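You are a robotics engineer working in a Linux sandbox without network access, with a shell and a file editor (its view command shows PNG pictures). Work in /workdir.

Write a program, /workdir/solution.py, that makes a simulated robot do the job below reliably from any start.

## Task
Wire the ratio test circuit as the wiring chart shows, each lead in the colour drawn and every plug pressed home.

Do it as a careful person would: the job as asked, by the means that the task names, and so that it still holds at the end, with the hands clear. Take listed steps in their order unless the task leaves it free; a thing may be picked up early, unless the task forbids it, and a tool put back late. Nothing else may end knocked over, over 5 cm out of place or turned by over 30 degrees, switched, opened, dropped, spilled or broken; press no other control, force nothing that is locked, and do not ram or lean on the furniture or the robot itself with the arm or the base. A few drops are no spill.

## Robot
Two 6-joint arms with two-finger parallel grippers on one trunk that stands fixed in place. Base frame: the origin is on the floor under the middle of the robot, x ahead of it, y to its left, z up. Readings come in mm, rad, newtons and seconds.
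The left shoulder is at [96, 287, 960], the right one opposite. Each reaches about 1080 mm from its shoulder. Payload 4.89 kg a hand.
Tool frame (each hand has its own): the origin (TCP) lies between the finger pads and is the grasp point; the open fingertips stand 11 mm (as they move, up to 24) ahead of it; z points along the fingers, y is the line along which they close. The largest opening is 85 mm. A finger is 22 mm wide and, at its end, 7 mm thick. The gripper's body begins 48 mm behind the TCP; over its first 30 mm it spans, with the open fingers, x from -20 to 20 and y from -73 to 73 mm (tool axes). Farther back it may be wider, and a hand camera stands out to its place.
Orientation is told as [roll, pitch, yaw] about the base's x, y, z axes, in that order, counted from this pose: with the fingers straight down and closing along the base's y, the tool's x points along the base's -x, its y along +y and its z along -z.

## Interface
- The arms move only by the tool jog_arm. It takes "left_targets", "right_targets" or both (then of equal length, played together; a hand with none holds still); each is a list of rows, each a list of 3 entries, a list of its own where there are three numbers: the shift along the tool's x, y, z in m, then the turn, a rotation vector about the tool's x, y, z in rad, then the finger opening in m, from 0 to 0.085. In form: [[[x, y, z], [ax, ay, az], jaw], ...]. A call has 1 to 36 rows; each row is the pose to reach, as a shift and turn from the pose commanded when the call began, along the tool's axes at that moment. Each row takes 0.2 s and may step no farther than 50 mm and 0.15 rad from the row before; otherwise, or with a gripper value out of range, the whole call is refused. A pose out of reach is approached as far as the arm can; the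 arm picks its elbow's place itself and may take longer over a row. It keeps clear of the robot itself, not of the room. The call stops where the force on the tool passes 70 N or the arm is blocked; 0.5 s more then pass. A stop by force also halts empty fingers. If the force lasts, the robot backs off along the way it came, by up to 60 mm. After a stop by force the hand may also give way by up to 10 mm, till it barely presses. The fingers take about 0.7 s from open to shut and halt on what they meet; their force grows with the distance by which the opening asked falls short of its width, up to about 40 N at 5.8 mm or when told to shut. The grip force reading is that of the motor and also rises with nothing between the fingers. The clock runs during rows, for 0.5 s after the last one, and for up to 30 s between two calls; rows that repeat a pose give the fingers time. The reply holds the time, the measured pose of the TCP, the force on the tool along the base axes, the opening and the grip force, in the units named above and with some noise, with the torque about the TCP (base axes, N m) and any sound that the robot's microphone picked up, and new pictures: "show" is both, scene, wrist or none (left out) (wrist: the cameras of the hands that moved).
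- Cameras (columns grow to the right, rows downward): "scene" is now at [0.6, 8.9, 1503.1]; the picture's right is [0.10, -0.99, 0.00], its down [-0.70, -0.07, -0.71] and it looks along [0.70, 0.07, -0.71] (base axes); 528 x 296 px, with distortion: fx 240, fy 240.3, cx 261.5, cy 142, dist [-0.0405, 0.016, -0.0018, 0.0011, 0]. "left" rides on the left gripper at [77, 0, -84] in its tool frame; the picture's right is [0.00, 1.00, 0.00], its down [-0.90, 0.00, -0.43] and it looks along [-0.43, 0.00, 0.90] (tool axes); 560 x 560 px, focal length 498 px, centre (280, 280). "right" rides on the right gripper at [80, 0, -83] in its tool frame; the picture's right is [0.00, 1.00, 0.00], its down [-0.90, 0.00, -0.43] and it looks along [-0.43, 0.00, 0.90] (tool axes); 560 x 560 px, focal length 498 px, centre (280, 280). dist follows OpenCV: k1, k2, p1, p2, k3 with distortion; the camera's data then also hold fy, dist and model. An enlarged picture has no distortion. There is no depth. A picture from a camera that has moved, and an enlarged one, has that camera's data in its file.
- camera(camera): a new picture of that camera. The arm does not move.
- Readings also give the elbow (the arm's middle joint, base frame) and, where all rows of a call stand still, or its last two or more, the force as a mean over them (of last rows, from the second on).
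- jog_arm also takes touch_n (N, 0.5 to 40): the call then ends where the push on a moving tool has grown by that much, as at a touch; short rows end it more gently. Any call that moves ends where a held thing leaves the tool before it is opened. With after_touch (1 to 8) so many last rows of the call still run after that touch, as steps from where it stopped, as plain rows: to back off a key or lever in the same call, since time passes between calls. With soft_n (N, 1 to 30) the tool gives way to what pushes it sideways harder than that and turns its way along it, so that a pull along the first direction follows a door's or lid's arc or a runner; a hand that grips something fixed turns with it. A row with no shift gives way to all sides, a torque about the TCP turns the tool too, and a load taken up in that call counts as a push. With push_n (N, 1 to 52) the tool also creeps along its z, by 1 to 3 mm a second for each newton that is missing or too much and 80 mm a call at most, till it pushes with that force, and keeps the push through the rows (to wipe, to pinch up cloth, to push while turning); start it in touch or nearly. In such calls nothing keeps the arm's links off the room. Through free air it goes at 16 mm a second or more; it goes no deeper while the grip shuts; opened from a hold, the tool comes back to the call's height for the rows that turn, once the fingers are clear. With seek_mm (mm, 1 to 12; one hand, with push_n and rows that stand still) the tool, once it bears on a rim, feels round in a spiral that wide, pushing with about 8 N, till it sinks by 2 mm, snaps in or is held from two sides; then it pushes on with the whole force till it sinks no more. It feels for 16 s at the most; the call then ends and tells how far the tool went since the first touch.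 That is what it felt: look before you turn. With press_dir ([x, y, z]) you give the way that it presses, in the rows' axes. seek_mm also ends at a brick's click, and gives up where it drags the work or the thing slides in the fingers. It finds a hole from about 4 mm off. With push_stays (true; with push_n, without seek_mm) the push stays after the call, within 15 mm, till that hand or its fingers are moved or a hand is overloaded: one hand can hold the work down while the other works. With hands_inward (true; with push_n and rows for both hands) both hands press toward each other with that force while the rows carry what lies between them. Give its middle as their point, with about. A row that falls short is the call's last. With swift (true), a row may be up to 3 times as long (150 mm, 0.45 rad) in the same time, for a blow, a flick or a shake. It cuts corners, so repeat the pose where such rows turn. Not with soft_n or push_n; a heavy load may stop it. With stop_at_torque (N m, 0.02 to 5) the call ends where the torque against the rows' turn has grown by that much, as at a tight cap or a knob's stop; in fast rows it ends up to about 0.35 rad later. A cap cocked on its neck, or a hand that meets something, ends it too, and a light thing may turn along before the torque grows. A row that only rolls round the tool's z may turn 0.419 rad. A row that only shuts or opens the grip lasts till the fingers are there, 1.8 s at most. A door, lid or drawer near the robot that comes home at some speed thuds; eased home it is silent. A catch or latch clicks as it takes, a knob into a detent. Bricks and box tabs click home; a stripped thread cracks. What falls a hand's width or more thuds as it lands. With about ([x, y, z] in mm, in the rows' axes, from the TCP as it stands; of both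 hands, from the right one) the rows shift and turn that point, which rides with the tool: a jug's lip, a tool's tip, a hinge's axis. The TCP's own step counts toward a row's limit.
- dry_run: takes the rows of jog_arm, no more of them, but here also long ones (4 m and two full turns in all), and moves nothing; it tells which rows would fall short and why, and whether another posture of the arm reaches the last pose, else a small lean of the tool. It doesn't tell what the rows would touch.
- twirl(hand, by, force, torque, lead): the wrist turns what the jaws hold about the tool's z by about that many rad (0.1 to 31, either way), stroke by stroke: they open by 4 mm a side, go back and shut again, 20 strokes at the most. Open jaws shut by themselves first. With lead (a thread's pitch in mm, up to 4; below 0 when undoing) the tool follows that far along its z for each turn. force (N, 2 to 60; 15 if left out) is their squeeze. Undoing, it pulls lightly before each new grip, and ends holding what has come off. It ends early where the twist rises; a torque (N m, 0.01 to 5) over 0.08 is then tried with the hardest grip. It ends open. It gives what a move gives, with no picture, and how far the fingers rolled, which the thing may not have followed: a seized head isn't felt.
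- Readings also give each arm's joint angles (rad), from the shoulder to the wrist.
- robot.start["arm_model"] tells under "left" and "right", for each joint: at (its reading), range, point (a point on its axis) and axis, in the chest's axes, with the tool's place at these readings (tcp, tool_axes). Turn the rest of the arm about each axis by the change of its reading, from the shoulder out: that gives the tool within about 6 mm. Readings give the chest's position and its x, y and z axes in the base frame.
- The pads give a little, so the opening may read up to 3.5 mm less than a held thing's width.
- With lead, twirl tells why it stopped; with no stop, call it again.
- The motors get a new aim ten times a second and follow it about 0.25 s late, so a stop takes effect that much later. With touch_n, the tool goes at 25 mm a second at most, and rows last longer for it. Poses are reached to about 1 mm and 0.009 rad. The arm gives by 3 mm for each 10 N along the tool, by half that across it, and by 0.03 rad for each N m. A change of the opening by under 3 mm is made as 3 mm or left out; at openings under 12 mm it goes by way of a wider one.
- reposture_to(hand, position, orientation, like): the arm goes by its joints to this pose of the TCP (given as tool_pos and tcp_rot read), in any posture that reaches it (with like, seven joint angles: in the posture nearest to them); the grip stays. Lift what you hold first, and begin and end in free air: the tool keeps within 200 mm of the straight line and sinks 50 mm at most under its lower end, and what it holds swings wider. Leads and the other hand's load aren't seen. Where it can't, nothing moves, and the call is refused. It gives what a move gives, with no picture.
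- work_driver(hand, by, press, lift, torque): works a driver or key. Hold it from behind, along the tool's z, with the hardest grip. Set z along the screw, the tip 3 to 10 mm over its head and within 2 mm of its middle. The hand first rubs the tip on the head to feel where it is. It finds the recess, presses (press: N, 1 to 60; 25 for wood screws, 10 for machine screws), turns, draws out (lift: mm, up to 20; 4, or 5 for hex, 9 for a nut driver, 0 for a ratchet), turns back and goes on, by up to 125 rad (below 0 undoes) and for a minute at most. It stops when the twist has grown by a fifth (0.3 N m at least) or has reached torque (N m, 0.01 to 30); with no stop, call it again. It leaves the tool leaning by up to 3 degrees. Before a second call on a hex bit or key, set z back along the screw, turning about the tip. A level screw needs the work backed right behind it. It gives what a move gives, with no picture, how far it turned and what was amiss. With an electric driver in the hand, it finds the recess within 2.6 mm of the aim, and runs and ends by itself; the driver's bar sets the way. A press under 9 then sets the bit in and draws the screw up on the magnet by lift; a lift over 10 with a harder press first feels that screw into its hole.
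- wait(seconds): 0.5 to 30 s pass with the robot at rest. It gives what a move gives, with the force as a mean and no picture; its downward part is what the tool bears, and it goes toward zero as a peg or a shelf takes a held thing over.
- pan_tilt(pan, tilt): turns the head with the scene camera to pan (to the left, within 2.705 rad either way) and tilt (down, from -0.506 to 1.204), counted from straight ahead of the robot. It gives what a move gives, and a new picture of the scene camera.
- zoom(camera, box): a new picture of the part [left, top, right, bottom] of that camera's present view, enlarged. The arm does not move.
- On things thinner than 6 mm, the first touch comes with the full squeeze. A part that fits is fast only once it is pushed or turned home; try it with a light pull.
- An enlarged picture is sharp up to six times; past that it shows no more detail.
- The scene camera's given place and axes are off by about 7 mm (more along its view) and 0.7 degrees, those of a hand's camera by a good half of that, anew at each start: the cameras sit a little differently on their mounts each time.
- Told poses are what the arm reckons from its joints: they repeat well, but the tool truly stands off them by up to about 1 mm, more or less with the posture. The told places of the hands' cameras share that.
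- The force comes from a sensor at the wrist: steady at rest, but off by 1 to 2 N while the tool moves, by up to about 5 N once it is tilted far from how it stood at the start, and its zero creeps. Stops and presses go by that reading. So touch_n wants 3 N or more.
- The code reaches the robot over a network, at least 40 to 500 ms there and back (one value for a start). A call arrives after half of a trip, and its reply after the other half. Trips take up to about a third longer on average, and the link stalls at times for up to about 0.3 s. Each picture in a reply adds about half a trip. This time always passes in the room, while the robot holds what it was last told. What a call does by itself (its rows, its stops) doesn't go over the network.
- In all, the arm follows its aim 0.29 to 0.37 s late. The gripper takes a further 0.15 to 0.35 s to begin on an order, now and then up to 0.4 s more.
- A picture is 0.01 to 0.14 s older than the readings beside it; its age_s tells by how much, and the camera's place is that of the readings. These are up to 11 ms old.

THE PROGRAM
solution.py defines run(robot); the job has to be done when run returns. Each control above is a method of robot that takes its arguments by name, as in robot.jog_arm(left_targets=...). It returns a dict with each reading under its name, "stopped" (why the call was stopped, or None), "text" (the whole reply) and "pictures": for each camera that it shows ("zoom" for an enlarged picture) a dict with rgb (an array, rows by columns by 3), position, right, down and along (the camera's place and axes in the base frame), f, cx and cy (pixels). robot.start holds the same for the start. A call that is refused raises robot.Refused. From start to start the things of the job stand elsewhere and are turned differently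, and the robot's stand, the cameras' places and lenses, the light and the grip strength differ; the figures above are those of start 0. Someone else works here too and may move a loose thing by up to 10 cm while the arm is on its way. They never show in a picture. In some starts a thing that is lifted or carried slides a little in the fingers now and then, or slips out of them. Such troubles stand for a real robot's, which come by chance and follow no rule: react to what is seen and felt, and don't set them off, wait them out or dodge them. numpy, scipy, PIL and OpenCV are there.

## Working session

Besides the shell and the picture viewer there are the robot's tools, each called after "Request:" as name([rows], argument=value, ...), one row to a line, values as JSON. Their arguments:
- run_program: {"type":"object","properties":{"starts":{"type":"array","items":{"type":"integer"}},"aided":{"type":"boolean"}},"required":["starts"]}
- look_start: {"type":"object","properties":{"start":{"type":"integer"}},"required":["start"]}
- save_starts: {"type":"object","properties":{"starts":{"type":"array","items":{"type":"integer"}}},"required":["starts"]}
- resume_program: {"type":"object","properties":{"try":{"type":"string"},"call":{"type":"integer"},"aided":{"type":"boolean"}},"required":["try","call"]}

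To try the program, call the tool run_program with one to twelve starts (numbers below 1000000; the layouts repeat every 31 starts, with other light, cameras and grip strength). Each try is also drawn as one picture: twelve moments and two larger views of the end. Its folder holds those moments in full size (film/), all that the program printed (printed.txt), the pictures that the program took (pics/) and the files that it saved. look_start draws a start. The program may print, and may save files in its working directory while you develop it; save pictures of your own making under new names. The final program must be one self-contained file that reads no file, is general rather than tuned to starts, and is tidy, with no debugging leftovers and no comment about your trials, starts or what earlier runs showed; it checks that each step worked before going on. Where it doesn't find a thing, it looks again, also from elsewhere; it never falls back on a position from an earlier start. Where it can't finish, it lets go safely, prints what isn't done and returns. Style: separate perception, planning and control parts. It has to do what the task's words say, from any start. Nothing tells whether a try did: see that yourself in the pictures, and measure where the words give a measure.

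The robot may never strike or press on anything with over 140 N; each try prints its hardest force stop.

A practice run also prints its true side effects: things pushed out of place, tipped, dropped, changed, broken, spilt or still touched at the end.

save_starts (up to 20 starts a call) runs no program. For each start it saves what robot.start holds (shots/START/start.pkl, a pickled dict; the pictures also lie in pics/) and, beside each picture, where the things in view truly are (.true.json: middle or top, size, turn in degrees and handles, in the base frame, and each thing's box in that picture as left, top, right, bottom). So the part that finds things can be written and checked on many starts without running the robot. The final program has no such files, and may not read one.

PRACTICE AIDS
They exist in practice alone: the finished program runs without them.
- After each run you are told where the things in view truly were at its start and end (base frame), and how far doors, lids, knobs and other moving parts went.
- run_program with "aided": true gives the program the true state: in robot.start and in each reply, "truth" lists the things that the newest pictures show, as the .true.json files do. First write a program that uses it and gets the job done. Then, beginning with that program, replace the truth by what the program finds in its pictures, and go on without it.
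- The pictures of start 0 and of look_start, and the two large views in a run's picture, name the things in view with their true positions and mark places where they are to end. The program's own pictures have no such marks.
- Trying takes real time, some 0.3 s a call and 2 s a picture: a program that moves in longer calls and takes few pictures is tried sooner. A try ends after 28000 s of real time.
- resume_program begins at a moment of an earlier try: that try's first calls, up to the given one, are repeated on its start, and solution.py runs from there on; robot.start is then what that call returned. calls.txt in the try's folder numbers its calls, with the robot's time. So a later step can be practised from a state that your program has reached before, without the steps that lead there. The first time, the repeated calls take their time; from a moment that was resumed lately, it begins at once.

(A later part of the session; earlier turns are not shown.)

```bash
cd /workdir && cat src/15_chart.py src/20_leads.py
```

```text
# ======================================================================================
# Perception: colours and the wiring chart
# ======================================================================================

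# Hue and strength of each colour on a grey ground; black has neither.
HUES = {"red": (30 * DEG, 0.75), "yellow": (80 * DEG, 0.8), "green": (163 * DEG, 0.4), "blue": (250 * DEG, 0.6)}
COLOURS = (*HUES, "black")


def balanced(rgb, grey_pixels):
    """The picture with the colour cast taken out that these mostly grey pixels show."""
    white = np.median(grey_pixels.reshape(-1, 3), 0) + 1.0
    return rgb.astype(np.float32) / (white / white.mean()).astype(np.float32)


def chroma(rgb):
    red, green, blue = np.moveaxis(rgb, -1, 0)
    return (red - green) / math.sqrt(2) + 1j * (red + green - 2 * blue) / math.sqrt(6)


def colour_shares(rgb, widest):
    """How much of each pixel every colour covers, for things up to so many pixels wide
    that lie on a grey ground in a balanced picture."""
    level, tint = rgb.mean(2), chroma(rgb)
    grey = np.where(np.abs(tint) < 0.15 * level + 4, cv2.GaussianBlur(level, (0, 0), 1.2), 0)
    ground = cv2.morphologyEx(grey, cv2.MORPH_CLOSE, np.ones((widest, widest), np.uint8))
    ground = np.maximum(cv2.blur(ground, (widest // 2, widest // 2)), 30.0)
    tint = tint / ground
    off_hue = np.array([np.abs(wrap(np.angle(tint) - hue)) for hue, _ in HUES.values()])
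    shares = {}
    for k, (colour, (_, strength)) in enumerate(HUES.items()):
        cover = np.maximum(np.abs(tint) / strength, np.abs(tint) / strength * ground / np.maximum(level, 0.5 * ground) * 0.7)
        shares[colour] = np.clip((cover - 0.15) / 0.6, 0, 1) * (off_hue.argmin(0) == k) * (off_hue[k] < 0.6)
    dark = np.clip((0.72 - level / ground) / 0.36, 0, 1)
    shares["black"] = dark * np.clip((0.17 - np.abs(tint)) / 0.08, 0, 1)
    return {colour: share.astype(np.float32) for colour, share in shares.items()}


@dataclass
class Wire:
    """A line of the chart: its colour and the two sockets, counted from the left."""
    colour: str
    sockets: tuple


def ring_centres(grey, radius):
    """Middles of the small open circles in a picture."""
    t = np.arange(8) * math.pi / 4
    smooth = cv2.GaussianBlur(grey, (0, 0), radius / 6)
    rim = np.max([ndimage.shift(smooth, (0.9 * radius * math.sin(a), radius * math.cos(a)), order=1, mode="nearest")
                  for a in t], 0)
    contrast = (cv2.GaussianBlur(grey, (0, 0), radius / 4) - rim) / (smooth + 10)
    rows, columns = np.nonzero((contrast > 0.04) & (contrast == ndimage.maximum_filter(contrast, int(2 * radius))))
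    return np.column_stack([columns, rows]).astype(float)


def terminal_row(rgb):
    """The chart's terminals from left to right: open circles in a line, grouped as the sockets are."""
    grey = brightness(rgb)
    gaps = np.zeros(sum(SOCKET_COUNTS) - 1, bool)
    gaps[np.cumsum(SOCKET_COUNTS)[:-1] - 1] = True
    for radius in (3.3, 2.8, 4.0, 4.8, 5.8, 7.0):
        rings = ring_centres(grey, radius)
        for a, b in itertools.permutations(rings[:400], 2):
            if not (40 * radius < b[0] - a[0] < 110 * radius and abs(b[1] - a[1]) < 0.3 * (b[0] - a[0])):
                continue
            along = unit(b - a)
            x, y = (rings - a) @ along, (rings - a) @ (-along[1], along[0])
            on_line = (np.abs(y) < 0.5 * radius) & (x > -1) & (x < math.dist(a, b) + 1)
            if on_line.sum() < len(gaps) + 1:
                continue
            row = rings[on_line][np.argsort(x[on_line])]
            steps = np.diff(np.sort(x[on_line]))
            pitch = np.median(steps)
            paired = np.abs(steps / pitch - 1) < 0.22
            keep = np.r_[paired, False] | np.r_[False, paired]
            steps = np.linalg.norm(np.diff(row[keep], axis=0), axis=1) / pitch
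            if len(steps) == len(gaps) and np.all((steps > 1.5) == gaps) and steps.min() > 0.75:
                return row[keep]
    return None


def read_chart(rgb):
    """The wires of the chart in a picture, or None. Each runs down from a terminal, across and up."""
    row = terminal_row(rgb)
    if row is None:
        return None
    pitch = np.median(np.linalg.norm(np.diff(row, axis=0), axis=1))
    along = unit(row[-1] - row[0])
    down = np.array([-along[1], along[0]])
    depths = np.arange(0.45, 8.0, 0.04) * pitch
    place = np.linspace(-1, 1, len(row))[:, None, None]

    def columns(lean, fan, side=0.0):
        ways = down + (lean + fan * place) * along
        return row[:, None] + side * pitch * along + depths[None, :, None] * ways

    shares = colour_shares(balanced(rgb, sample(rgb, columns(0, 0, 0.5))), int(2 * pitch) | 1)
    ink = cv2.GaussianBlur(sum(shares.values()), (0, 0), pitch / 12)
    lean, fan = max(itertools.product(np.arange(-0.3, 0.3, 0.015), np.arange(-0.16, 0.06, 0.015)),
                    key=lambda p: sample(ink, columns(*p))[:, depths < 4 * pitch].sum())
    middle, left, right = ({colour: sample(share, columns(lean, fan, side)) for colour, share in shares.items()}
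                           for side in (0.0, -0.5, 0.5))
    corners = []
    for k in range(len(row)):
        colour = max(COLOURS, key=lambda c: middle[c][k, depths < 1.0 * pitch].sum())
        full = np.percentile(middle[colour][k, depths < 1.0 * pitch], 70)
        sides = [ndimage.maximum_filter1d(s[colour][k], 9) for s in (left, right)]
        turning = (np.maximum(*sides) > 0.6 * full) & (np.minimum(*sides) < 0.3 * full) & (depths > 1.1 * pitch)
        turning = ndimage.binary_opening(turning, np.ones(8))
        if not turning.any():
            return None
        first = turning.argmax()
        corners.append((colour, depths[first] / pitch, sides[1][first] > sides[0][first]))
    wires, open_ends = [], []
    for k, (colour, depth, rightward) in enumerate(corners):
        if rightward:
            open_ends.append(k)
            continue
        mates = [j for j in open_ends if corners[j][0] == colour and abs(corners[j][1] - depth) < 0.35]
        if len(mates) != 1:
            return None
        open_ends.remove(mates[0])
        wires.append(Wire(colour, (mates[0], k)))
    return None if open_ends else wires


# ======================================================================================
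# Perception: plugs and cords on the bench
# ======================================================================================

@dataclass(eq=False)
class Plug:
    colour: str
    place: np.ndarray
    yaw: float
    score: float = 1.0
    socket: int = None              # where it is seated

    def point(self, along, across=0.0):
        """A place given along the pin from the front face, and to the left of that."""
        return (self.place + np.multiply.outer(along, heading(self.yaw))
                + np.multiply.outer(across, heading(self.yaw + math.pi / 2)))

    def local(self, points):
        return (points - self.place) @ turn(2, self.yaw)

    @property
    def middle(self):
        return self.point(-BODY_LENGTH / 2)

    @property
    def tail(self):
        return self.point(-TAIL_END)


def patch(xs, ys, step=2.0):
    """Points that fill a rectangle evenly."""
    xs, ys = (np.linspace(*span, max(2, round(abs(span[1] - span[0]) / step) + 1)) for span in (xs, ys))
    return np.array(list(itertools.product(xs, ys)))


def both_sides(points):
    return np.vstack([points, points * (1, -1)])


def laid_out(shape, places, yaws):
    """A flat shape (points x 2) put at each of the places with each of their yaws."""
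    c, s = np.cos(yaws)[:, None], np.sin(yaws)[:, None]
    x, y = shape.T
    return places[:, None] + np.stack([c * x - s * y, s * x + c * y, 0 * c * x], -1)


# Seen from above, from the body's middle: where a plug's colour is (+) and is not (-), and how much that counts.
PLUG_PATTERN = (
    (patch((-14, -6), (-4.5, 4.5), 3), 0.34), (patch((-4, 4), (-4.5, 4.5), 3), 0.33),
    (patch((6, 14), (-4.5, 4.5), 3), 0.33),
    (patch((-23, -18), (-1.8, 1.8)), 0.2), (patch((-33, -26), (-0.7, 0.7)), 0.15),
    (both_sides(patch((-14, 14), (8.7, 10.2), 3)), -0.45), (patch((18, 23), (-5, 5)), -0.35),
    (both_sides(patch((-25, -19), (6, 8))), -0.2),
)
PLUG_FULL_SCORE = sum(weight for _, weight in PLUG_PATTERN if weight > 0)


class BenchView:
    """What one picture from above shows of the bench in front of the instruments."""

    def __init__(self, view, instruments, last_row):
        self.view = view
        self.height = bench_height(instruments)
        self.scale = view.f / (view.pos[2] - self.height)
        rows, columns = np.indices((last_row, view.rgb.shape[1]))
        spots = view.on_plane(np.dstack([columns, rows]), UP * self.height)
        self.known = (panel_gap(instruments, spots) > 1.0).astype(np.float32)
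        rgb = view.rgb[:last_row]
        shares = colour_shares(balanced(rgb, rgb[self.known > 0]), int(40 * self.scale) | 1)
        self.all_shares = shares
        self.shares = {colour: share * self.known for colour, share in shares.items()}
        self.taken = np.minimum(sum(self.shares.values()), 1.0)
        # Contact shadows pass for a little black, so only deep black counts as a thing in the way.
        self.solid = {**self.shares, "black": np.clip((self.shares["black"] - 0.6) / 0.3, 0, 1)}

    def at(self, image, points):
        """A map's values at places (any shape x 3)."""
        pixels = self.view.project(points).reshape(-1, 2)
        padded = np.pad(pixels, ((0, -len(pixels) % 1024), (0, 0))).reshape(-1, 1024, 2)
        return sample(image, padded).ravel()[:len(pixels)].reshape(np.shape(points)[:-1])

    def shows(self, points):
        pixels = self.view.project(points)
        return bool(np.all(self.view.shows(pixels, 2) & (pixels[..., 1] < len(self.known) - 2)))

    def lowered(self, points, height):
        """Where raised points seem to be, if they are taken to lie at that height above the bench."""
        return self.view.on_plane(self.view.project(points), UP * (self.height + height))

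    def blank(self, image, corners, value):
        cv2.fillConvexPoly(image, cv2.convexHull(np.round(self.view.project(corners)).astype(np.int32)), value)

    def plugs(self, colour, seated, least=0.55):
        """The loose plugs of a colour, the clearest first."""
        own = self.shares[colour].copy()
        for plug in seated:
            self.blank(own, body_corners(plug, 2.0), 0.0)
        # Glare may whiten a plug's top, which leaves a hole in its colour.
        closed = cv2.morphologyEx(own, cv2.MORPH_CLOSE, np.ones((round(9 * self.scale) | 1,) * 2, np.uint8))
        filled = np.maximum(np.maximum(own, 0.6 * self.taken), 0.7 * closed)
        thick = cv2.blur(np.maximum(own, 0.5 * closed), (round(9 * self.scale),) * 2) > 0.58
        stride = max(1, round(3 * self.scale))
        seeds = self.view.on_plane(np.argwhere(thick[::stride, ::stride])[:, ::-1] * stride,
                                   UP * (self.height + 1.3 * BODY_HALF))

        def scores(places, yaws):
            return sum(weight * self.at(filled if weight > 0 else own, laid_out(shape, places, yaws)).mean(1)
                       for shape, weight in PLUG_PATTERN) / PLUG_FULL_SCORE

        if not len(seeds):
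            return []
        turns = np.arange(0, 360, 15) * DEG
        places, yaws = np.repeat(seeds, len(turns), 0), np.tile(turns, len(seeds))
        rough = scores(places, yaws)
        steps = np.array(list(itertools.product((-1, 0, 1), repeat=3)))
        found = []
        while rough.max() > least - 0.12:
            tries = []
            for back in (0.0, math.pi):
                place, yaw = places[rough.argmax()], yaws[rough.argmax()] + back
                for size in (2.0, 2.0, 1.0, 1.0, 0.5, 0.5):
                    near = place + size * steps * (1, 1, 0), yaw + 3 * DEG * size * steps[:, 2]
                    values = scores(*near)
                    place, yaw = (v[values.argmax()] for v in near)
                tries.append(Plug(colour, place + heading(yaw) * BODY_LENGTH / 2, wrap(yaw), values.max()))
            plug = max(tries, key=lambda p: p.score)
            plug.place[2] = self.height + BODY_HALF
            rough[rough.argmax()] = 0
            if plug.score > least and not any(overlap(plug, other) for other in found):
                found.append(plug)
                rough[np.all(np.abs(plug.local(places) + (BODY_LENGTH / 2, 0, 0))[:, :2] < (22, 8), 1)] = 0
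        whole = [p for p in found if self.shows(p.point(np.array([-TAIL_END - 5, 4.0])))]
        return sorted(whole, key=lambda p: -p.score)

    def seated_share(self, plug):
        """How much of a seated plug's place shows its colour."""
        top = plug.point(*patch((-28, -10), (-3, 3)).T) + UP * 4.0
        return float(self.at(np.maximum(self.all_shares[plug.colour], 0.4 * self.taken), top).mean())

    def cord_near(self, colour, place, yaw):
        """The place and direction of a cord of that colour close to the given ones, or None."""
        sides, turns = (v.ravel() for v in np.meshgrid(np.linspace(-7, 7, 29), np.linspace(-0.35, 0.35, 11)))
        places = place + np.outer(sides, heading(yaw + math.pi / 2))
        fits = self.at(self.shares[colour], laid_out(patch((-9, 9), (-1.8, 1.8), 1.2), places, yaw + turns)).mean(1)
        best = np.argmax(fits - 0.01 * np.abs(sides))
        return (places[best], yaw + turns[best]) if fits[best] > 0.55 else None

    def trace(self, plug, others, length=None):
        """Follows a plug's cord, of that length if known. Gives, for each other plug, the cost
        of the best way there and its points; under None, the best way that need not end at a plug."""
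        step, turns = 5.0, np.array([0, 0.09, -0.09, 0.2, -0.2, 0.36, -0.36])
        own = cv2.GaussianBlur(self.shares[plug.colour], (0, 0), self.scale) / 0.8
        for other in (plug, *others):
            self.blank(own, body_corners(other, 0.5), 0.0)
        support = np.maximum(np.minimum(own, 1), 0.55 * cv2.GaussianBlur(self.taken, (0, 0), self.scale))
        support = np.where(self.known > 0, support, 0.45).astype(np.float32) - 0.45
        tails = [self.lowered(p.tail, 3.0) for p in (plug, *others)]
        places = tails[0] + np.outer(np.repeat([-2, 0, 2], 3), heading(plug.yaw + math.pi / 2))
        yaws, costs = plug.yaw + math.pi + np.tile([-0.15, 0, 0.15], 3), np.zeros(9)
        history, ends = [], {}
        for count in range(1, round((length + 50 if length else 800) / step) + 1):
            parents = np.repeat(np.arange(len(costs)), len(turns))
            bends = np.tile(turns, len(costs))
            yaws = yaws[parents] + bends
            ahead = laid_out(np.array([[step / 2, 0], [step, 0]]), places[parents], yaws)
            costs = costs[parents] + (0.55 - self.at(support, ahead).mean(1)) ** 2 * 2 + 3.0 * bends ** 2
            order = np.argsort(costs)
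            cells = np.round(np.column_stack([ahead[order, 1, :2] / 1.5, yaws[order] / 0.14])).astype(np.int64)
            order = order[np.sort(np.unique(cells @ (1 << 40, 1 << 20, 1), return_index=True)[1])[:500]]
            places, yaws, costs = ahead[order, 1], yaws[order], costs[order]
            history.append((places, parents[order]))
            for other, tail in zip(others, tails[1:]):
                total = costs + (np.linalg.norm(places - tail, axis=1) / 4) ** 2 + (wrap(yaws - other.yaw) / 0.4) ** 2
                if length:
                    total += min(((count * step - length) / 22) ** 2, 25)
                if count * step > 150 and total.min() < ends.get(other, (math.inf,))[0]:
                    ends[other] = (total.min(), count, total.argmin())
            if costs[0] - 0.6 * count < ends.get(None, (math.inf,))[0]:
                ends[None] = (costs[0] - 0.6 * count, count, 0)

        def way(count, index):
            points = []
            for places, parents in history[count - 1::-1]:
                points.append(places[index])
                index = parents[index]
            return np.array([tails[0]] + points[::-1])

        return {other: (cost, way(count, index)) for other, (cost, count, index) in ends.items()}


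def bench_height(instruments):
    return float(np.mean([i.centre[2] for i in instruments])) - SOCKET_HEIGHT


def panel_gap(instruments, points):
    """How far places lie in front of the nearest instrument's panel."""
    nearest = np.abs(points[..., 1, None] - all_sockets(instruments)[:, 1]).argmin(-1)
    owner = np.repeat(np.arange(len(instruments)), [i.count for i in instruments])[nearest]
    return -np.choose(owner, [i.to_local(points)[..., 0] for i in instruments])


def body_corners(plug, margin=0.0):
    half = (-BODY_HALF - margin, BODY_HALF + margin)
    return plug.place + box_corners((-BODY_LENGTH - margin, margin), half, half) @ turn(2, plug.yaw).T


def overlap(plug, other):
    """Whether two plugs as seen would share much of their bodies."""
    inside = np.abs(other.local(plug.point(np.linspace(-30, -2, 8)))[:, :2] + (BODY_LENGTH / 2 + 3, 0))
    return np.all(inside < (BODY_LENGTH / 2 + 3, 1.4 * BODY_HALF), 1).sum() >= 3


def best_view(views, place):
    return min(views, key=lambda v: np.linalg.norm((v.view.pos - place)[:2]))


@dataclass(eq=False)
class Lead:
    colour: str
    plugs: list = field(default_factory=list)       # those of its two plugs whose places are known
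    wire: Wire = None                               # settled once a plug is seated

    @property
    def seated(self):
        return [plug for plug in self.plugs if plug.socket is not None]

    @property
    def loose(self):
        return [plug for plug in self.plugs if plug.socket is None]

    def twin(self, plug):
        return next((other for other in self.plugs if other is not plug), None)


class Layout:
    """Where the plugs are and which two belong to one lead, kept up from look to look."""
    NO_WAY = 45.0                   # the cost of a pair whose cord can't be followed

    def __init__(self, wires):
        self.wires = wires
        self.leads = [Lead(wire.colour) for wire in wires]
        self.lengths = {}
        self.certainty = {colour: 0.0 for colour in COLOURS}
        self.views = []

    @property
    def plugs(self):
        return [plug for lead in self.leads for plug in lead.plugs]

    @property
    def seated(self):
        return [plug for lead in self.leads for plug in lead.seated]

    def update(self, views):
        self.views = views
        for lead in self.leads:
            for plug in lead.seated:
                if max(view.seated_share(plug) for view in views) < 0.25:
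                    lead.plugs.remove(plug)
            if not lead.seated:
                lead.wire = None
        for colour in {lead.colour for lead in self.leads}:
            leads = [lead for lead in self.leads if lead.colour == colour]
            missing = sum(2 - len(lead.seated) for lead in leads)
            if missing:
                self._pair(leads, self._loose_plugs(colour)[:missing])

    def _loose_plugs(self, colour):
        ranked = [(plug.score - 0.2 * (view is not best_view(self.views, plug.middle)), plug)
                  for view in self.views for plug in view.plugs(colour, self.seated, least=0.68)]
        found = []
        for _, plug in sorted(ranked, key=lambda entry: -entry[0]):
            if not any(overlap(plug, other) for other in found):
                found.append(plug)
        return found

    def _cord_costs(self, colour, ends):
        """For each two plugs, how badly the pictures support a cord between them."""
        costs, measured = {}, []
        for k, plug in enumerate(ends[:-1]):
            for view in self.views:
                if not view.shows(plug.tail):
                    continue
                ways = view.trace(plug, [end for end in ends if end is not plug], self.lengths.get(colour))
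                for other in ends[k + 1:]:
                    cost, points = ways[other]
                    costs[plug, other] = costs[other, plug] = min(cost, costs.get((plug, other), self.NO_WAY))
                    if cost < 15:
                        measured.append((cost, np.linalg.norm(np.diff(points, axis=0), axis=1).sum()))
        if measured and colour not in self.lengths:
            self.lengths[colour] = min(measured)[1]
        return costs

    def _pair(self, leads, found):
        """Shares the loose plugs out among the leads of a colour: by their cords, and by where
        each lead's plugs lay before."""
        colour = leads[0].colour
        ends = found + [plug for lead in leads for plug in lead.seated]
        costs = self._cord_costs(colour, ends) if len(leads) > 1 or colour not in self.lengths else {}
        memory = np.clip(self.certainty[colour] / 2, 3.0, 25.0)

        def moved(plug, lead):
            gaps = [np.linalg.norm(plug.middle - old.middle) for old in lead.loose]
            return min(min(gaps, default=math.inf) / 30.0, 1.0) if lead.plugs else 0.0

        options = {}
        slots = [lead for lead in leads for _ in range(2 - len(lead.seated))]
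        for owners in itertools.permutations(slots, len(found)):
            plugs = [lead.seated + [p for p, owner in zip(found, owners) if owner is lead] for lead in leads]
            cost = (sum(costs.get(tuple(pair), self.NO_WAY) for pair in plugs)
                    + memory * sum(moved(p, owner) for p, owner in zip(found, owners)))
            key = frozenset(frozenset(pair) for pair in plugs)
            options[key] = min(options.get(key, (math.inf,)), (cost, plugs), key=lambda option: option[0])
        best, *others = sorted(options.values(), key=lambda option: option[0])
        self.certainty[colour] = others[0][0] - best[0] if others else 2 * self.NO_WAY
        for lead, plugs in zip(leads, best[1]):
            lead.plugs = plugs
```

```bash
cd /workdir && cat src/25_held.py src/30_reach.py src/35_grasp.py
```

```text
# ======================================================================================
# Perception: the plug between the fingers, and the socket ahead of it
# ======================================================================================

@dataclass
class Hold:
    """How a plug sits in the hand: its front face in the tool frame, and the hand's tilt that levels it."""
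    place: np.ndarray
    tilt: float
    clarity: float = 0.0


def plug_edges():
    """The straight edges of a plug that its hand's camera sees from behind and above, with weights."""
    h, flat, back = BODY_HALF, BODY_HALF - CHAMFER, -BODY_LENGTH
    front, rear = -CHAMFER, back + CHAMFER
    half = (((front, 0, h), (front, flat, h), 1.5), ((front, flat, h), (front, h, flat), 1.2),
            ((rear, 0, h), (rear, flat, h), 1.0), ((back, 0, flat), (back, flat, flat), 0.7),
            ((rear, flat, h), (rear + 13, flat, h), 0.7), ((front - 13, flat, h), (front, flat, h), 0.7),
            ((rear, flat, h), (back, flat, flat), 0.4),
            ((rear, h, -flat), (rear, h, flat), 1.0), ((rear, h, -flat), (back, flat, -flat), 1.0),
            ((back - 3.5, RELIEF_RADII[0], 0), (-TAIL_END, RELIEF_RADII[1], 0), 0.6))
    ends = np.array([edge[:2] for edge in half], float)
    return np.vstack([ends, ends * (1, -1, 1)]), np.tile([edge[2] for edge in half], 2)


def fit_hold(view, pose, expected):
    """Fits the plug's edges to a picture of the hand that holds it, starting from the expected hold."""
    ends, weights = plug_edges()
    image = np.sqrt(view.rgb.astype(np.float32) + 8)
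    level = Pose(pose.pos, 0.0, expected.tilt).axes
    middle = expected.place @ level.T - (BODY_LENGTH / 2, 0, 0)
    ray = unit(middle - (view.pos - pose.pos) @ pose.axes @ level.T)
    ways = np.array([(-ray[2], 0, ray[0]), (ray[0], 0, ray[2]), (0, 1, 0)])
    shares = np.linspace(0.15, 0.85, 6)[:, None]

    def in_tool(states, points):
        """A state is the shift across the line of sight, along it and sideways, the pitch and the skew."""
        turns = Rotation.from_euler("yz", states[:, 3:] * (-DEG, DEG)).as_matrix()
        moved = (points + (BODY_LENGTH / 2, 0, 0)) @ turns.transpose(0, 2, 1)
        return (moved + (middle + states[:, :3] @ ways)[:, None]) @ level

    def scores(states, smooth, reach):
        a, b = np.moveaxis(view.project(pose.to_base(in_tool(states, ends.reshape(-1, 3))))
                           .reshape(len(states), -1, 2, 1, 2), 2, 0)
        normal = (b - a)[..., ::-1] * (1, -1)
        normal *= reach / np.linalg.norm(normal, axis=-1, keepdims=True)
        points = a + shares * (b - a)
        one, other = (sample(smooth, (points + side * normal).reshape(len(states), -1, 2)) for side in (1, -1))
        contrast = np.linalg.norm((one - other).reshape(len(states), len(ends), -1, 3).mean(2), axis=2)
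        return (contrast / (contrast + 1.0)) @ weights / weights.sum()

    coarse, fine = (cv2.GaussianBlur(image, (0, 0), sigma) for sigma in (1.8, 0.9))
    states = np.array(list(itertools.product(np.arange(-9, 9, 0.5), np.arange(-9, 10, 3), (-0.8, -0.27, 0.27, 0.8),
                                             np.arange(-21, 22, 3), (0.0,))))
    values = scores(states, coarse, 3.0)
    steps = np.array(list(itertools.product((-1, 0, 1), repeat=5))) * (0.2, 1.2, 0.2, 1.2, 1.0)
    fits = []
    for _ in range(6):
        state = states[values.argmax()]
        values[np.all(np.abs(states - state) <= (0.6, 6, 2, 3, 1), 1)] = 0
        for size in (1, 1, 1, 0.5, 0.5, 0.5, 0.25, 0.25, 0.12):
            near = scores(state + size * steps, *((coarse, 2.0) if size == 1 else (fine, 1.3)))
            state = state + size * steps[near.argmax()]
        fits.append((near.max(), state))
    clarity, state = max(fits, key=lambda fit: fit[0])
    tip = in_tool(state[None], np.array([[PIN_LENGTH, 0, 0]]))[0, 0]
    tilt = expected.tilt - state[3] * DEG
    return Hold(tip - PIN_LENGTH * Pose(tip, 0.0, tilt).axes[0], tilt, clarity)


def find_ring(view, place, yaw, reach=5.0):
    """Where the bright ring round an empty socket's hole is, near a place on the panel; None if it isn't."""
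    t = np.arange(24) * math.pi / 12
    frame = np.array([heading(yaw + math.pi / 2), UP])
    shifts = patch((-reach, reach), (-reach, reach), 0.15)
    grey = np.sqrt(cv2.GaussianBlur(brightness(view.rgb), (0, 0), 0.8) + 8)
    inside, ring, outside = (sample(grey, view.project(
        place + (shifts[:, None] + radius * np.column_stack([np.cos(t), np.sin(t)])) @ frame))
        for radius in (SOCKET_RING - 1.0, SOCKET_RING, SOCKET_RING + 1.2))
    contrast = np.sort(ring - np.maximum(inside, outside), 1)[:, 2:-6].mean(1)
    return place + shifts[contrast.argmax()] @ frame if contrast.max() > 0.8 else None


def shows_colour(view, pose, hold, colour):
    """Whether the plug in the hand has that colour."""
    body = patch((-BODY_LENGTH - 6, -CHAMFER - 1), (-2.5, 2.5), 1.0)
    points = np.column_stack([body, np.where(body[:, 0] < -BODY_LENGTH, RELIEF_RADII[1], BODY_HALF - 1)])
    pixels = view.project(pose.to_base(hold.place + points @ Pose(hold.place, 0.0, hold.tilt).axes))
    rgb = sample(balanced(view.rgb, view.rgb), pixels[None])[0]
    tint = chroma(rgb).mean() / (rgb.mean() + 15)
    if abs(tint) < 0.17:
        return colour == "black"
    return colour == min(HUES, key=lambda c: abs(wrap(np.angle(tint) - HUES[c][0])))


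# ======================================================================================
# Planning: what an arm reaches
# ======================================================================================

ARM_BASE = {"left": np.array([60.0, 420.0, 960.0]), "right": np.array([60.0, -420.0, 960.0])}
ARM_OFFSET = 133.5                  # of the wrist from the arm's plane
WRIST_LINK = 100.0
TOOL_LENGTH = 242.0
ARM_STRETCH = 803.0                 # shoulder to wrist, with the elbow still a little bent
WRIST_TURN = 163 * DEG              # the last joint's range, less a margin


def arm_posture(hand, pose):
    """The arm's bearing, its stretch and the angle of its last joint at a pose."""
    axes = pose.axes
    wrist = pose.pos - TOOL_LENGTH * axes[:, 2] - ARM_BASE[hand]
    radius = max(math.hypot(*wrist[:2]), ARM_OFFSET)
    bearing = math.atan2(wrist[1], wrist[0]) + SIDE[hand] * math.asin(ARM_OFFSET / radius)
    normal = heading(bearing + math.pi / 2)
    link = unit(np.cross(axes[:, 2], normal))
    inner = wrist - WRIST_LINK * link
    stretch = np.linalg.norm(inner - normal * (inner @ normal))
    return bearing, stretch, math.atan2(-link @ axes[:, 1], -link @ axes[:, 0])


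def reachable_yaw(hand, pose):
    """The pose's yaw, unwrapped so that the last joint need not pass its stop to get there."""
    bearing, _, joint = arm_posture(hand, pose)
    return bearing + joint + wrap(pose.yaw - bearing - joint)


def reaches(hand, pose):
    _, stretch, joint = arm_posture(hand, pose)
    return 250.0 < stretch < ARM_STRETCH and abs(joint) < WRIST_TURN


# ======================================================================================
# Planning: how to take hold of a plug or a cord
# ======================================================================================

PLUG_TILT = 10 * DEG                # leaning back this far, the hand's body stays off the panel
INSTRUMENT_HEIGHT = 120.0           # at the panels, at most
LOW_TIPS, HIGH_TIPS = 1.3, 4.4      # fingertips over the bench; high ones clear a cord that lies flat


def finger_length(opening):
    """How far the fingertips stand ahead of the TCP."""
    return float(np.interp(opening, (0, 13, 26, 50, 85), (24.3, 24.2, 23.75, 21.0, 11.0)))


@functools.lru_cache(maxsize=None)
def hand_points(opening):
    """Points on the outside of the hand at a small opening, in the tool frame."""
    inner, tip = opening / 2, finger_length(opening)
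    blocks = (((-11, 11), (inner, inner + 7), (tip - 6, tip), 4),       # fingertip
              ((-10, 10), (inner + 7, inner + 13), (0, tip - 8), 5),    # finger
              ((-19, 19), (inner, inner + 27), (-14, -3), 9),           # its joint
              ((-19, 19), (inner + 27, 53), (-36, -30), 9),             # link
              ((-19, 19), (0, 66), (-62, -52), 12),                     # knuckle
              ((-38, 38), (0, 25), (-130, -78), 25),                    # wrist
              ((-55, 0), (0, 25), (-123, -85), 25),
              ((50, 100), (0, 20), (-115, -75), 20))                    # camera
    points = np.vstack([np.column_stack([flat, np.full(len(flat), z)])
                        for xs, ys, zs, step in blocks for flat in [patch(xs, ys, step)] for z in zs])
    return np.vstack([points, points * (1, -1, 1)])


def clear_of(points, instruments, plugs, margin=3.0):
    """Whether a hand with these points can come down from above past the instruments and plugs."""
    low = points[points[:, 2] < bench_height(instruments) + INSTRUMENT_HEIGHT]
    if len(low) and panel_gap(instruments, low).min() < margin:
        return False
    for plug in plugs:
        if np.linalg.norm((plug.middle - points.mean(0))[:2]) > 140:
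            continue
        x, y, z = plug.local(low).T
        half = np.where((x < 0) & (x > -BODY_LENGTH), BODY_HALF, np.where(x > 0, 2.0, 4.0))
        room = 0.5 if plug.socket is None else margin
        if np.any((x < PIN_LENGTH + room) & (x > -TAIL_END - room) & (np.abs(y) < half + room) & (z < half + room)):
            return False
    return True


def pose_over(place, yaw, tilt, roll, opening, tips):
    """The pose whose tool axis runs through a place, with the hand's lowest point at the height tips."""
    pose = Pose(place, yaw, tilt, roll)
    axis = pose.axes[:, 2]
    return pose.shifted(axis * (tips - pose.to_base(hand_points(opening))[:, 2].min()) / axis[2])


@dataclass
class Grasp:
    pose: Pose
    opening: float
    cost: float
    part: str                       # "body", "end" (the pin or the strain relief) or "cord"
    place: np.ndarray               # where on the lead it takes hold
    slide: np.ndarray = field(default_factory=lambda: np.zeros(3))      # out from under things, before lifting
    arc: float = 0.0                # length of cord between the fingers and the plug


class GraspPlanner:
    """Tries out ways to take one plug, or its cord, among what lies round it in a picture."""

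    def __init__(self, view, plug, plugs, instruments, failures):
        self.view, self.plug, self.instruments, self.failures = view, plug, instruments, failures
        self.others = [other for other in plugs if other is not plug]
        self.things = np.minimum(sum(view.solid.values()), 1.0)
        view.blank(self.things, body_corners(plug, 1.5), 0.0)
        view.blank(self.things, plug.point(*patch((-TAIL_END - 12, PIN_LENGTH), (-5, 5), 99).T), 0.0)
        self.covered = self._covered()

    def _covered(self):
        """The places along the plug where a cord or a seated plug is above it."""
        view, plug = self.view, self.plug
        xs = np.arange(-TAIL_END - 10, PIN_LENGTH + 1, 1.0)
        on_body = (xs > -BODY_LENGTH) & (xs < 0)
        foreign = sum(share for colour, share in view.solid.items() if colour != plug.colour)
        coloured = sum(share for colour, share in view.solid.items() if colour not in (plug.colour, "black"))
        top = UP * np.where(on_body, BODY_HALF, 2.0)[:, None]
        seen = np.where(xs < -1, view.at(foreign, plug.point(xs) + top), view.at(coloured, plug.point(xs) + top)) > 0.5
        for colour, where in ((plug.colour, xs < PIN_LENGTH), ("black", xs >= -1)):
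            beside = [ndimage.maximum_filter1d(view.at(view.solid[colour] * self.things, plug.point(xs, side) + top), 11)
                      for side in (-10.5, 10.5)]
            seen |= where & (np.minimum(*beside) > 0.5)
        for other in self.others:
            if other.socket is not None:
                x, y, _ = other.local(plug.point(xs)).T
                seen |= (x > -TAIL_END - 8) & (np.abs(y) < 2 * BODY_HALF + 2)
        return xs[seen]

    def clutter(self, pose, opening, half):
        """The area of cords and other things under the fingertips and between them and what they take."""
        shape = both_sides(patch((-12, 12), (min(half, opening / 2), opening / 2 + 8), 1.5))
        points = pose.to_base(np.column_stack([shape, np.full(len(shape), finger_length(opening))]))
        points[:, 2] = self.view.height + 4.0
        return float(self.view.at(self.things, points).mean() * np.prod(np.ptp(shape[:len(shape) // 2], axis=0)) * 2)

    def fits(self, pose, opening):
        return clear_of(pose.to_base(hand_points(opening)), self.instruments, self.others)

    def _tried(self, part, place):
        return 8.0 * sum(kind == part and np.linalg.norm((place - spot)[:2]) < 9 for kind, spot in self.failures)

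    def _best(self, options, hand):
        """The cheapest of these ways to take the plug itself that the hand can make."""
        plug, best = self.plug, None
        raised = np.any((self.covered > -TAIL_END) & (self.covered < 2))
        for cost, along, across, skew, tilt, roll, opening, tips in sorted(options):
            if best and cost >= best.cost:
                break
            if np.any(np.abs(self.covered - along) < 13.5):
                continue
            place = plug.point(along, across)
            pose = pose_over(place, wrap(plug.yaw + skew), tilt, roll, opening, self.view.height + tips)
            part = "body" if -BODY_LENGTH - 8 < along < 8 else "end"
            area = self.clutter(pose, opening, 4.0)
            if area > (8 if tips < HIGH_TIPS else 20 if raised else 150):
                continue
            cost += 0.03 * area + self._tried(part, place)
            if (best and cost >= best.cost) or not reaches(hand, pose) or not self.fits(pose, opening):
                continue
            slide = self._slide(along)
            if self.fits(pose.shifted(slide + UP * 3), 2 * BODY_HALF):
                best = Grasp(pose, opening, cost + 0.05 * np.linalg.norm(slide), part, place, slide)
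        return best

    def _slide(self, along):
        ahead = self.covered[self.covered > along]
        return -heading(self.plug.yaw) * (PIN_LENGTH + 6 - ahead.min()) if len(ahead) else np.zeros(3)

    def for_seating(self, hand):
        """A grasp of the plug's body from which it can go straight into a socket."""
        ways = [(0.0, 24.0, 0.0, 0, 0), (1.0, 20.0, 0.0, 0, 0), (2.5, 17.5, 0.0, 0, 0)]
        for sign in (1, -1):
            ways += [(2.0, 20.0, 2.0 * sign, 0, 0), (2.5, 24.0, 4.0 * sign, 0, 0),
                     (2.0, 24.0, 0.0, 10 * sign, 0), (3.5, 27.0, 0.0, 19 * sign, 0),
                     (2.0, 20.0, 0.0, 0, 6 * sign), (3.5, 19.0, 0.0, 0, 12 * sign), (4.5, 22.0, 0.0, 10 * sign, 12),
                     (4.5, 22.0, 0.0, 10 * sign, -12)]
        return self._best([(cost + extra + 2.0 * (tips == HIGH_TIPS), along, across, skew * DEG, PLUG_TILT, roll * DEG,
                            opening, tips)
                           for cost, opening, across, skew, roll in ways
                           for along, extra in ((-18.0, 0.0), (-15.5, 1.0), (-21.0, 0.7), (-24.0, 2.5))
                           for tips in (LOW_TIPS, HIGH_TIPS) if tips == LOW_TIPS or roll == 0], hand)

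    def for_shifting(self, hand):
        """Any hold on the plug that is good enough to move it."""
        options = []
        for back, turned in ((0.0, 0.0), (math.pi, 1.0)):
            for along, extra in ((-16.0, 0.0), (-9.0, 0.7), (-23.0, 0.7), (-2.0, 2.0), (-30.0, 2.0),
                                 (13.0, 3.0), (-45.0, 3.0)):
                ways = [(0.0, 22.0, 0.0, 0, LOW_TIPS), (1.5, 17.5, 0.0, 0, LOW_TIPS),
                        (1.5, 22.0, 0.0, 0, HIGH_TIPS), (3.0, 17.5, 0.0, 0, HIGH_TIPS)]
                if extra < 1:
                    ways += [(abs(roll) / 5, 17.5, 0.0, roll, 0.3) for roll in (10, -10, 15, -15, 19, -19, 22, -22)]
                if extra > 2:
                    ways += [(3.5, 12.0, across, 0, HIGH_TIPS) for across in (0.0, 1.5, -1.5)]
                options += [(turned + extra + cost + tilt / 5, along, across, back, tilt * DEG, roll * DEG, opening, tips)
                            for cost, opening, across, roll, tips in ways for tilt in (0, 10) if tilt == 0 or roll == 0]
        return self._best(options, hand)

    def for_cord(self, hand, place, yaw, arc):
        """A pinch of the cord where it lies on the bench at that place and in that direction."""
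        best = None
        for back, opening, tilt in itertools.product((0.0, math.pi), (16.0, 12.0), (4, 12, 22)):
            pose = pose_over(place, wrap(yaw + back), tilt * DEG, 0.0, opening, self.view.height)
            cost = tilt / 8 + (16 - opening) / 4 + abs(pose.yaw) + self._tried("cord", place)
            if best and cost >= best.cost:
                continue
            area = self.clutter(pose, opening, 6.0)
            if area < 10 and reaches(hand, pose) and self.fits(pose, opening):
                best = Grasp(pose, opening, cost + 0.2 * area, "cord", place, arc=arc)
        return best
```

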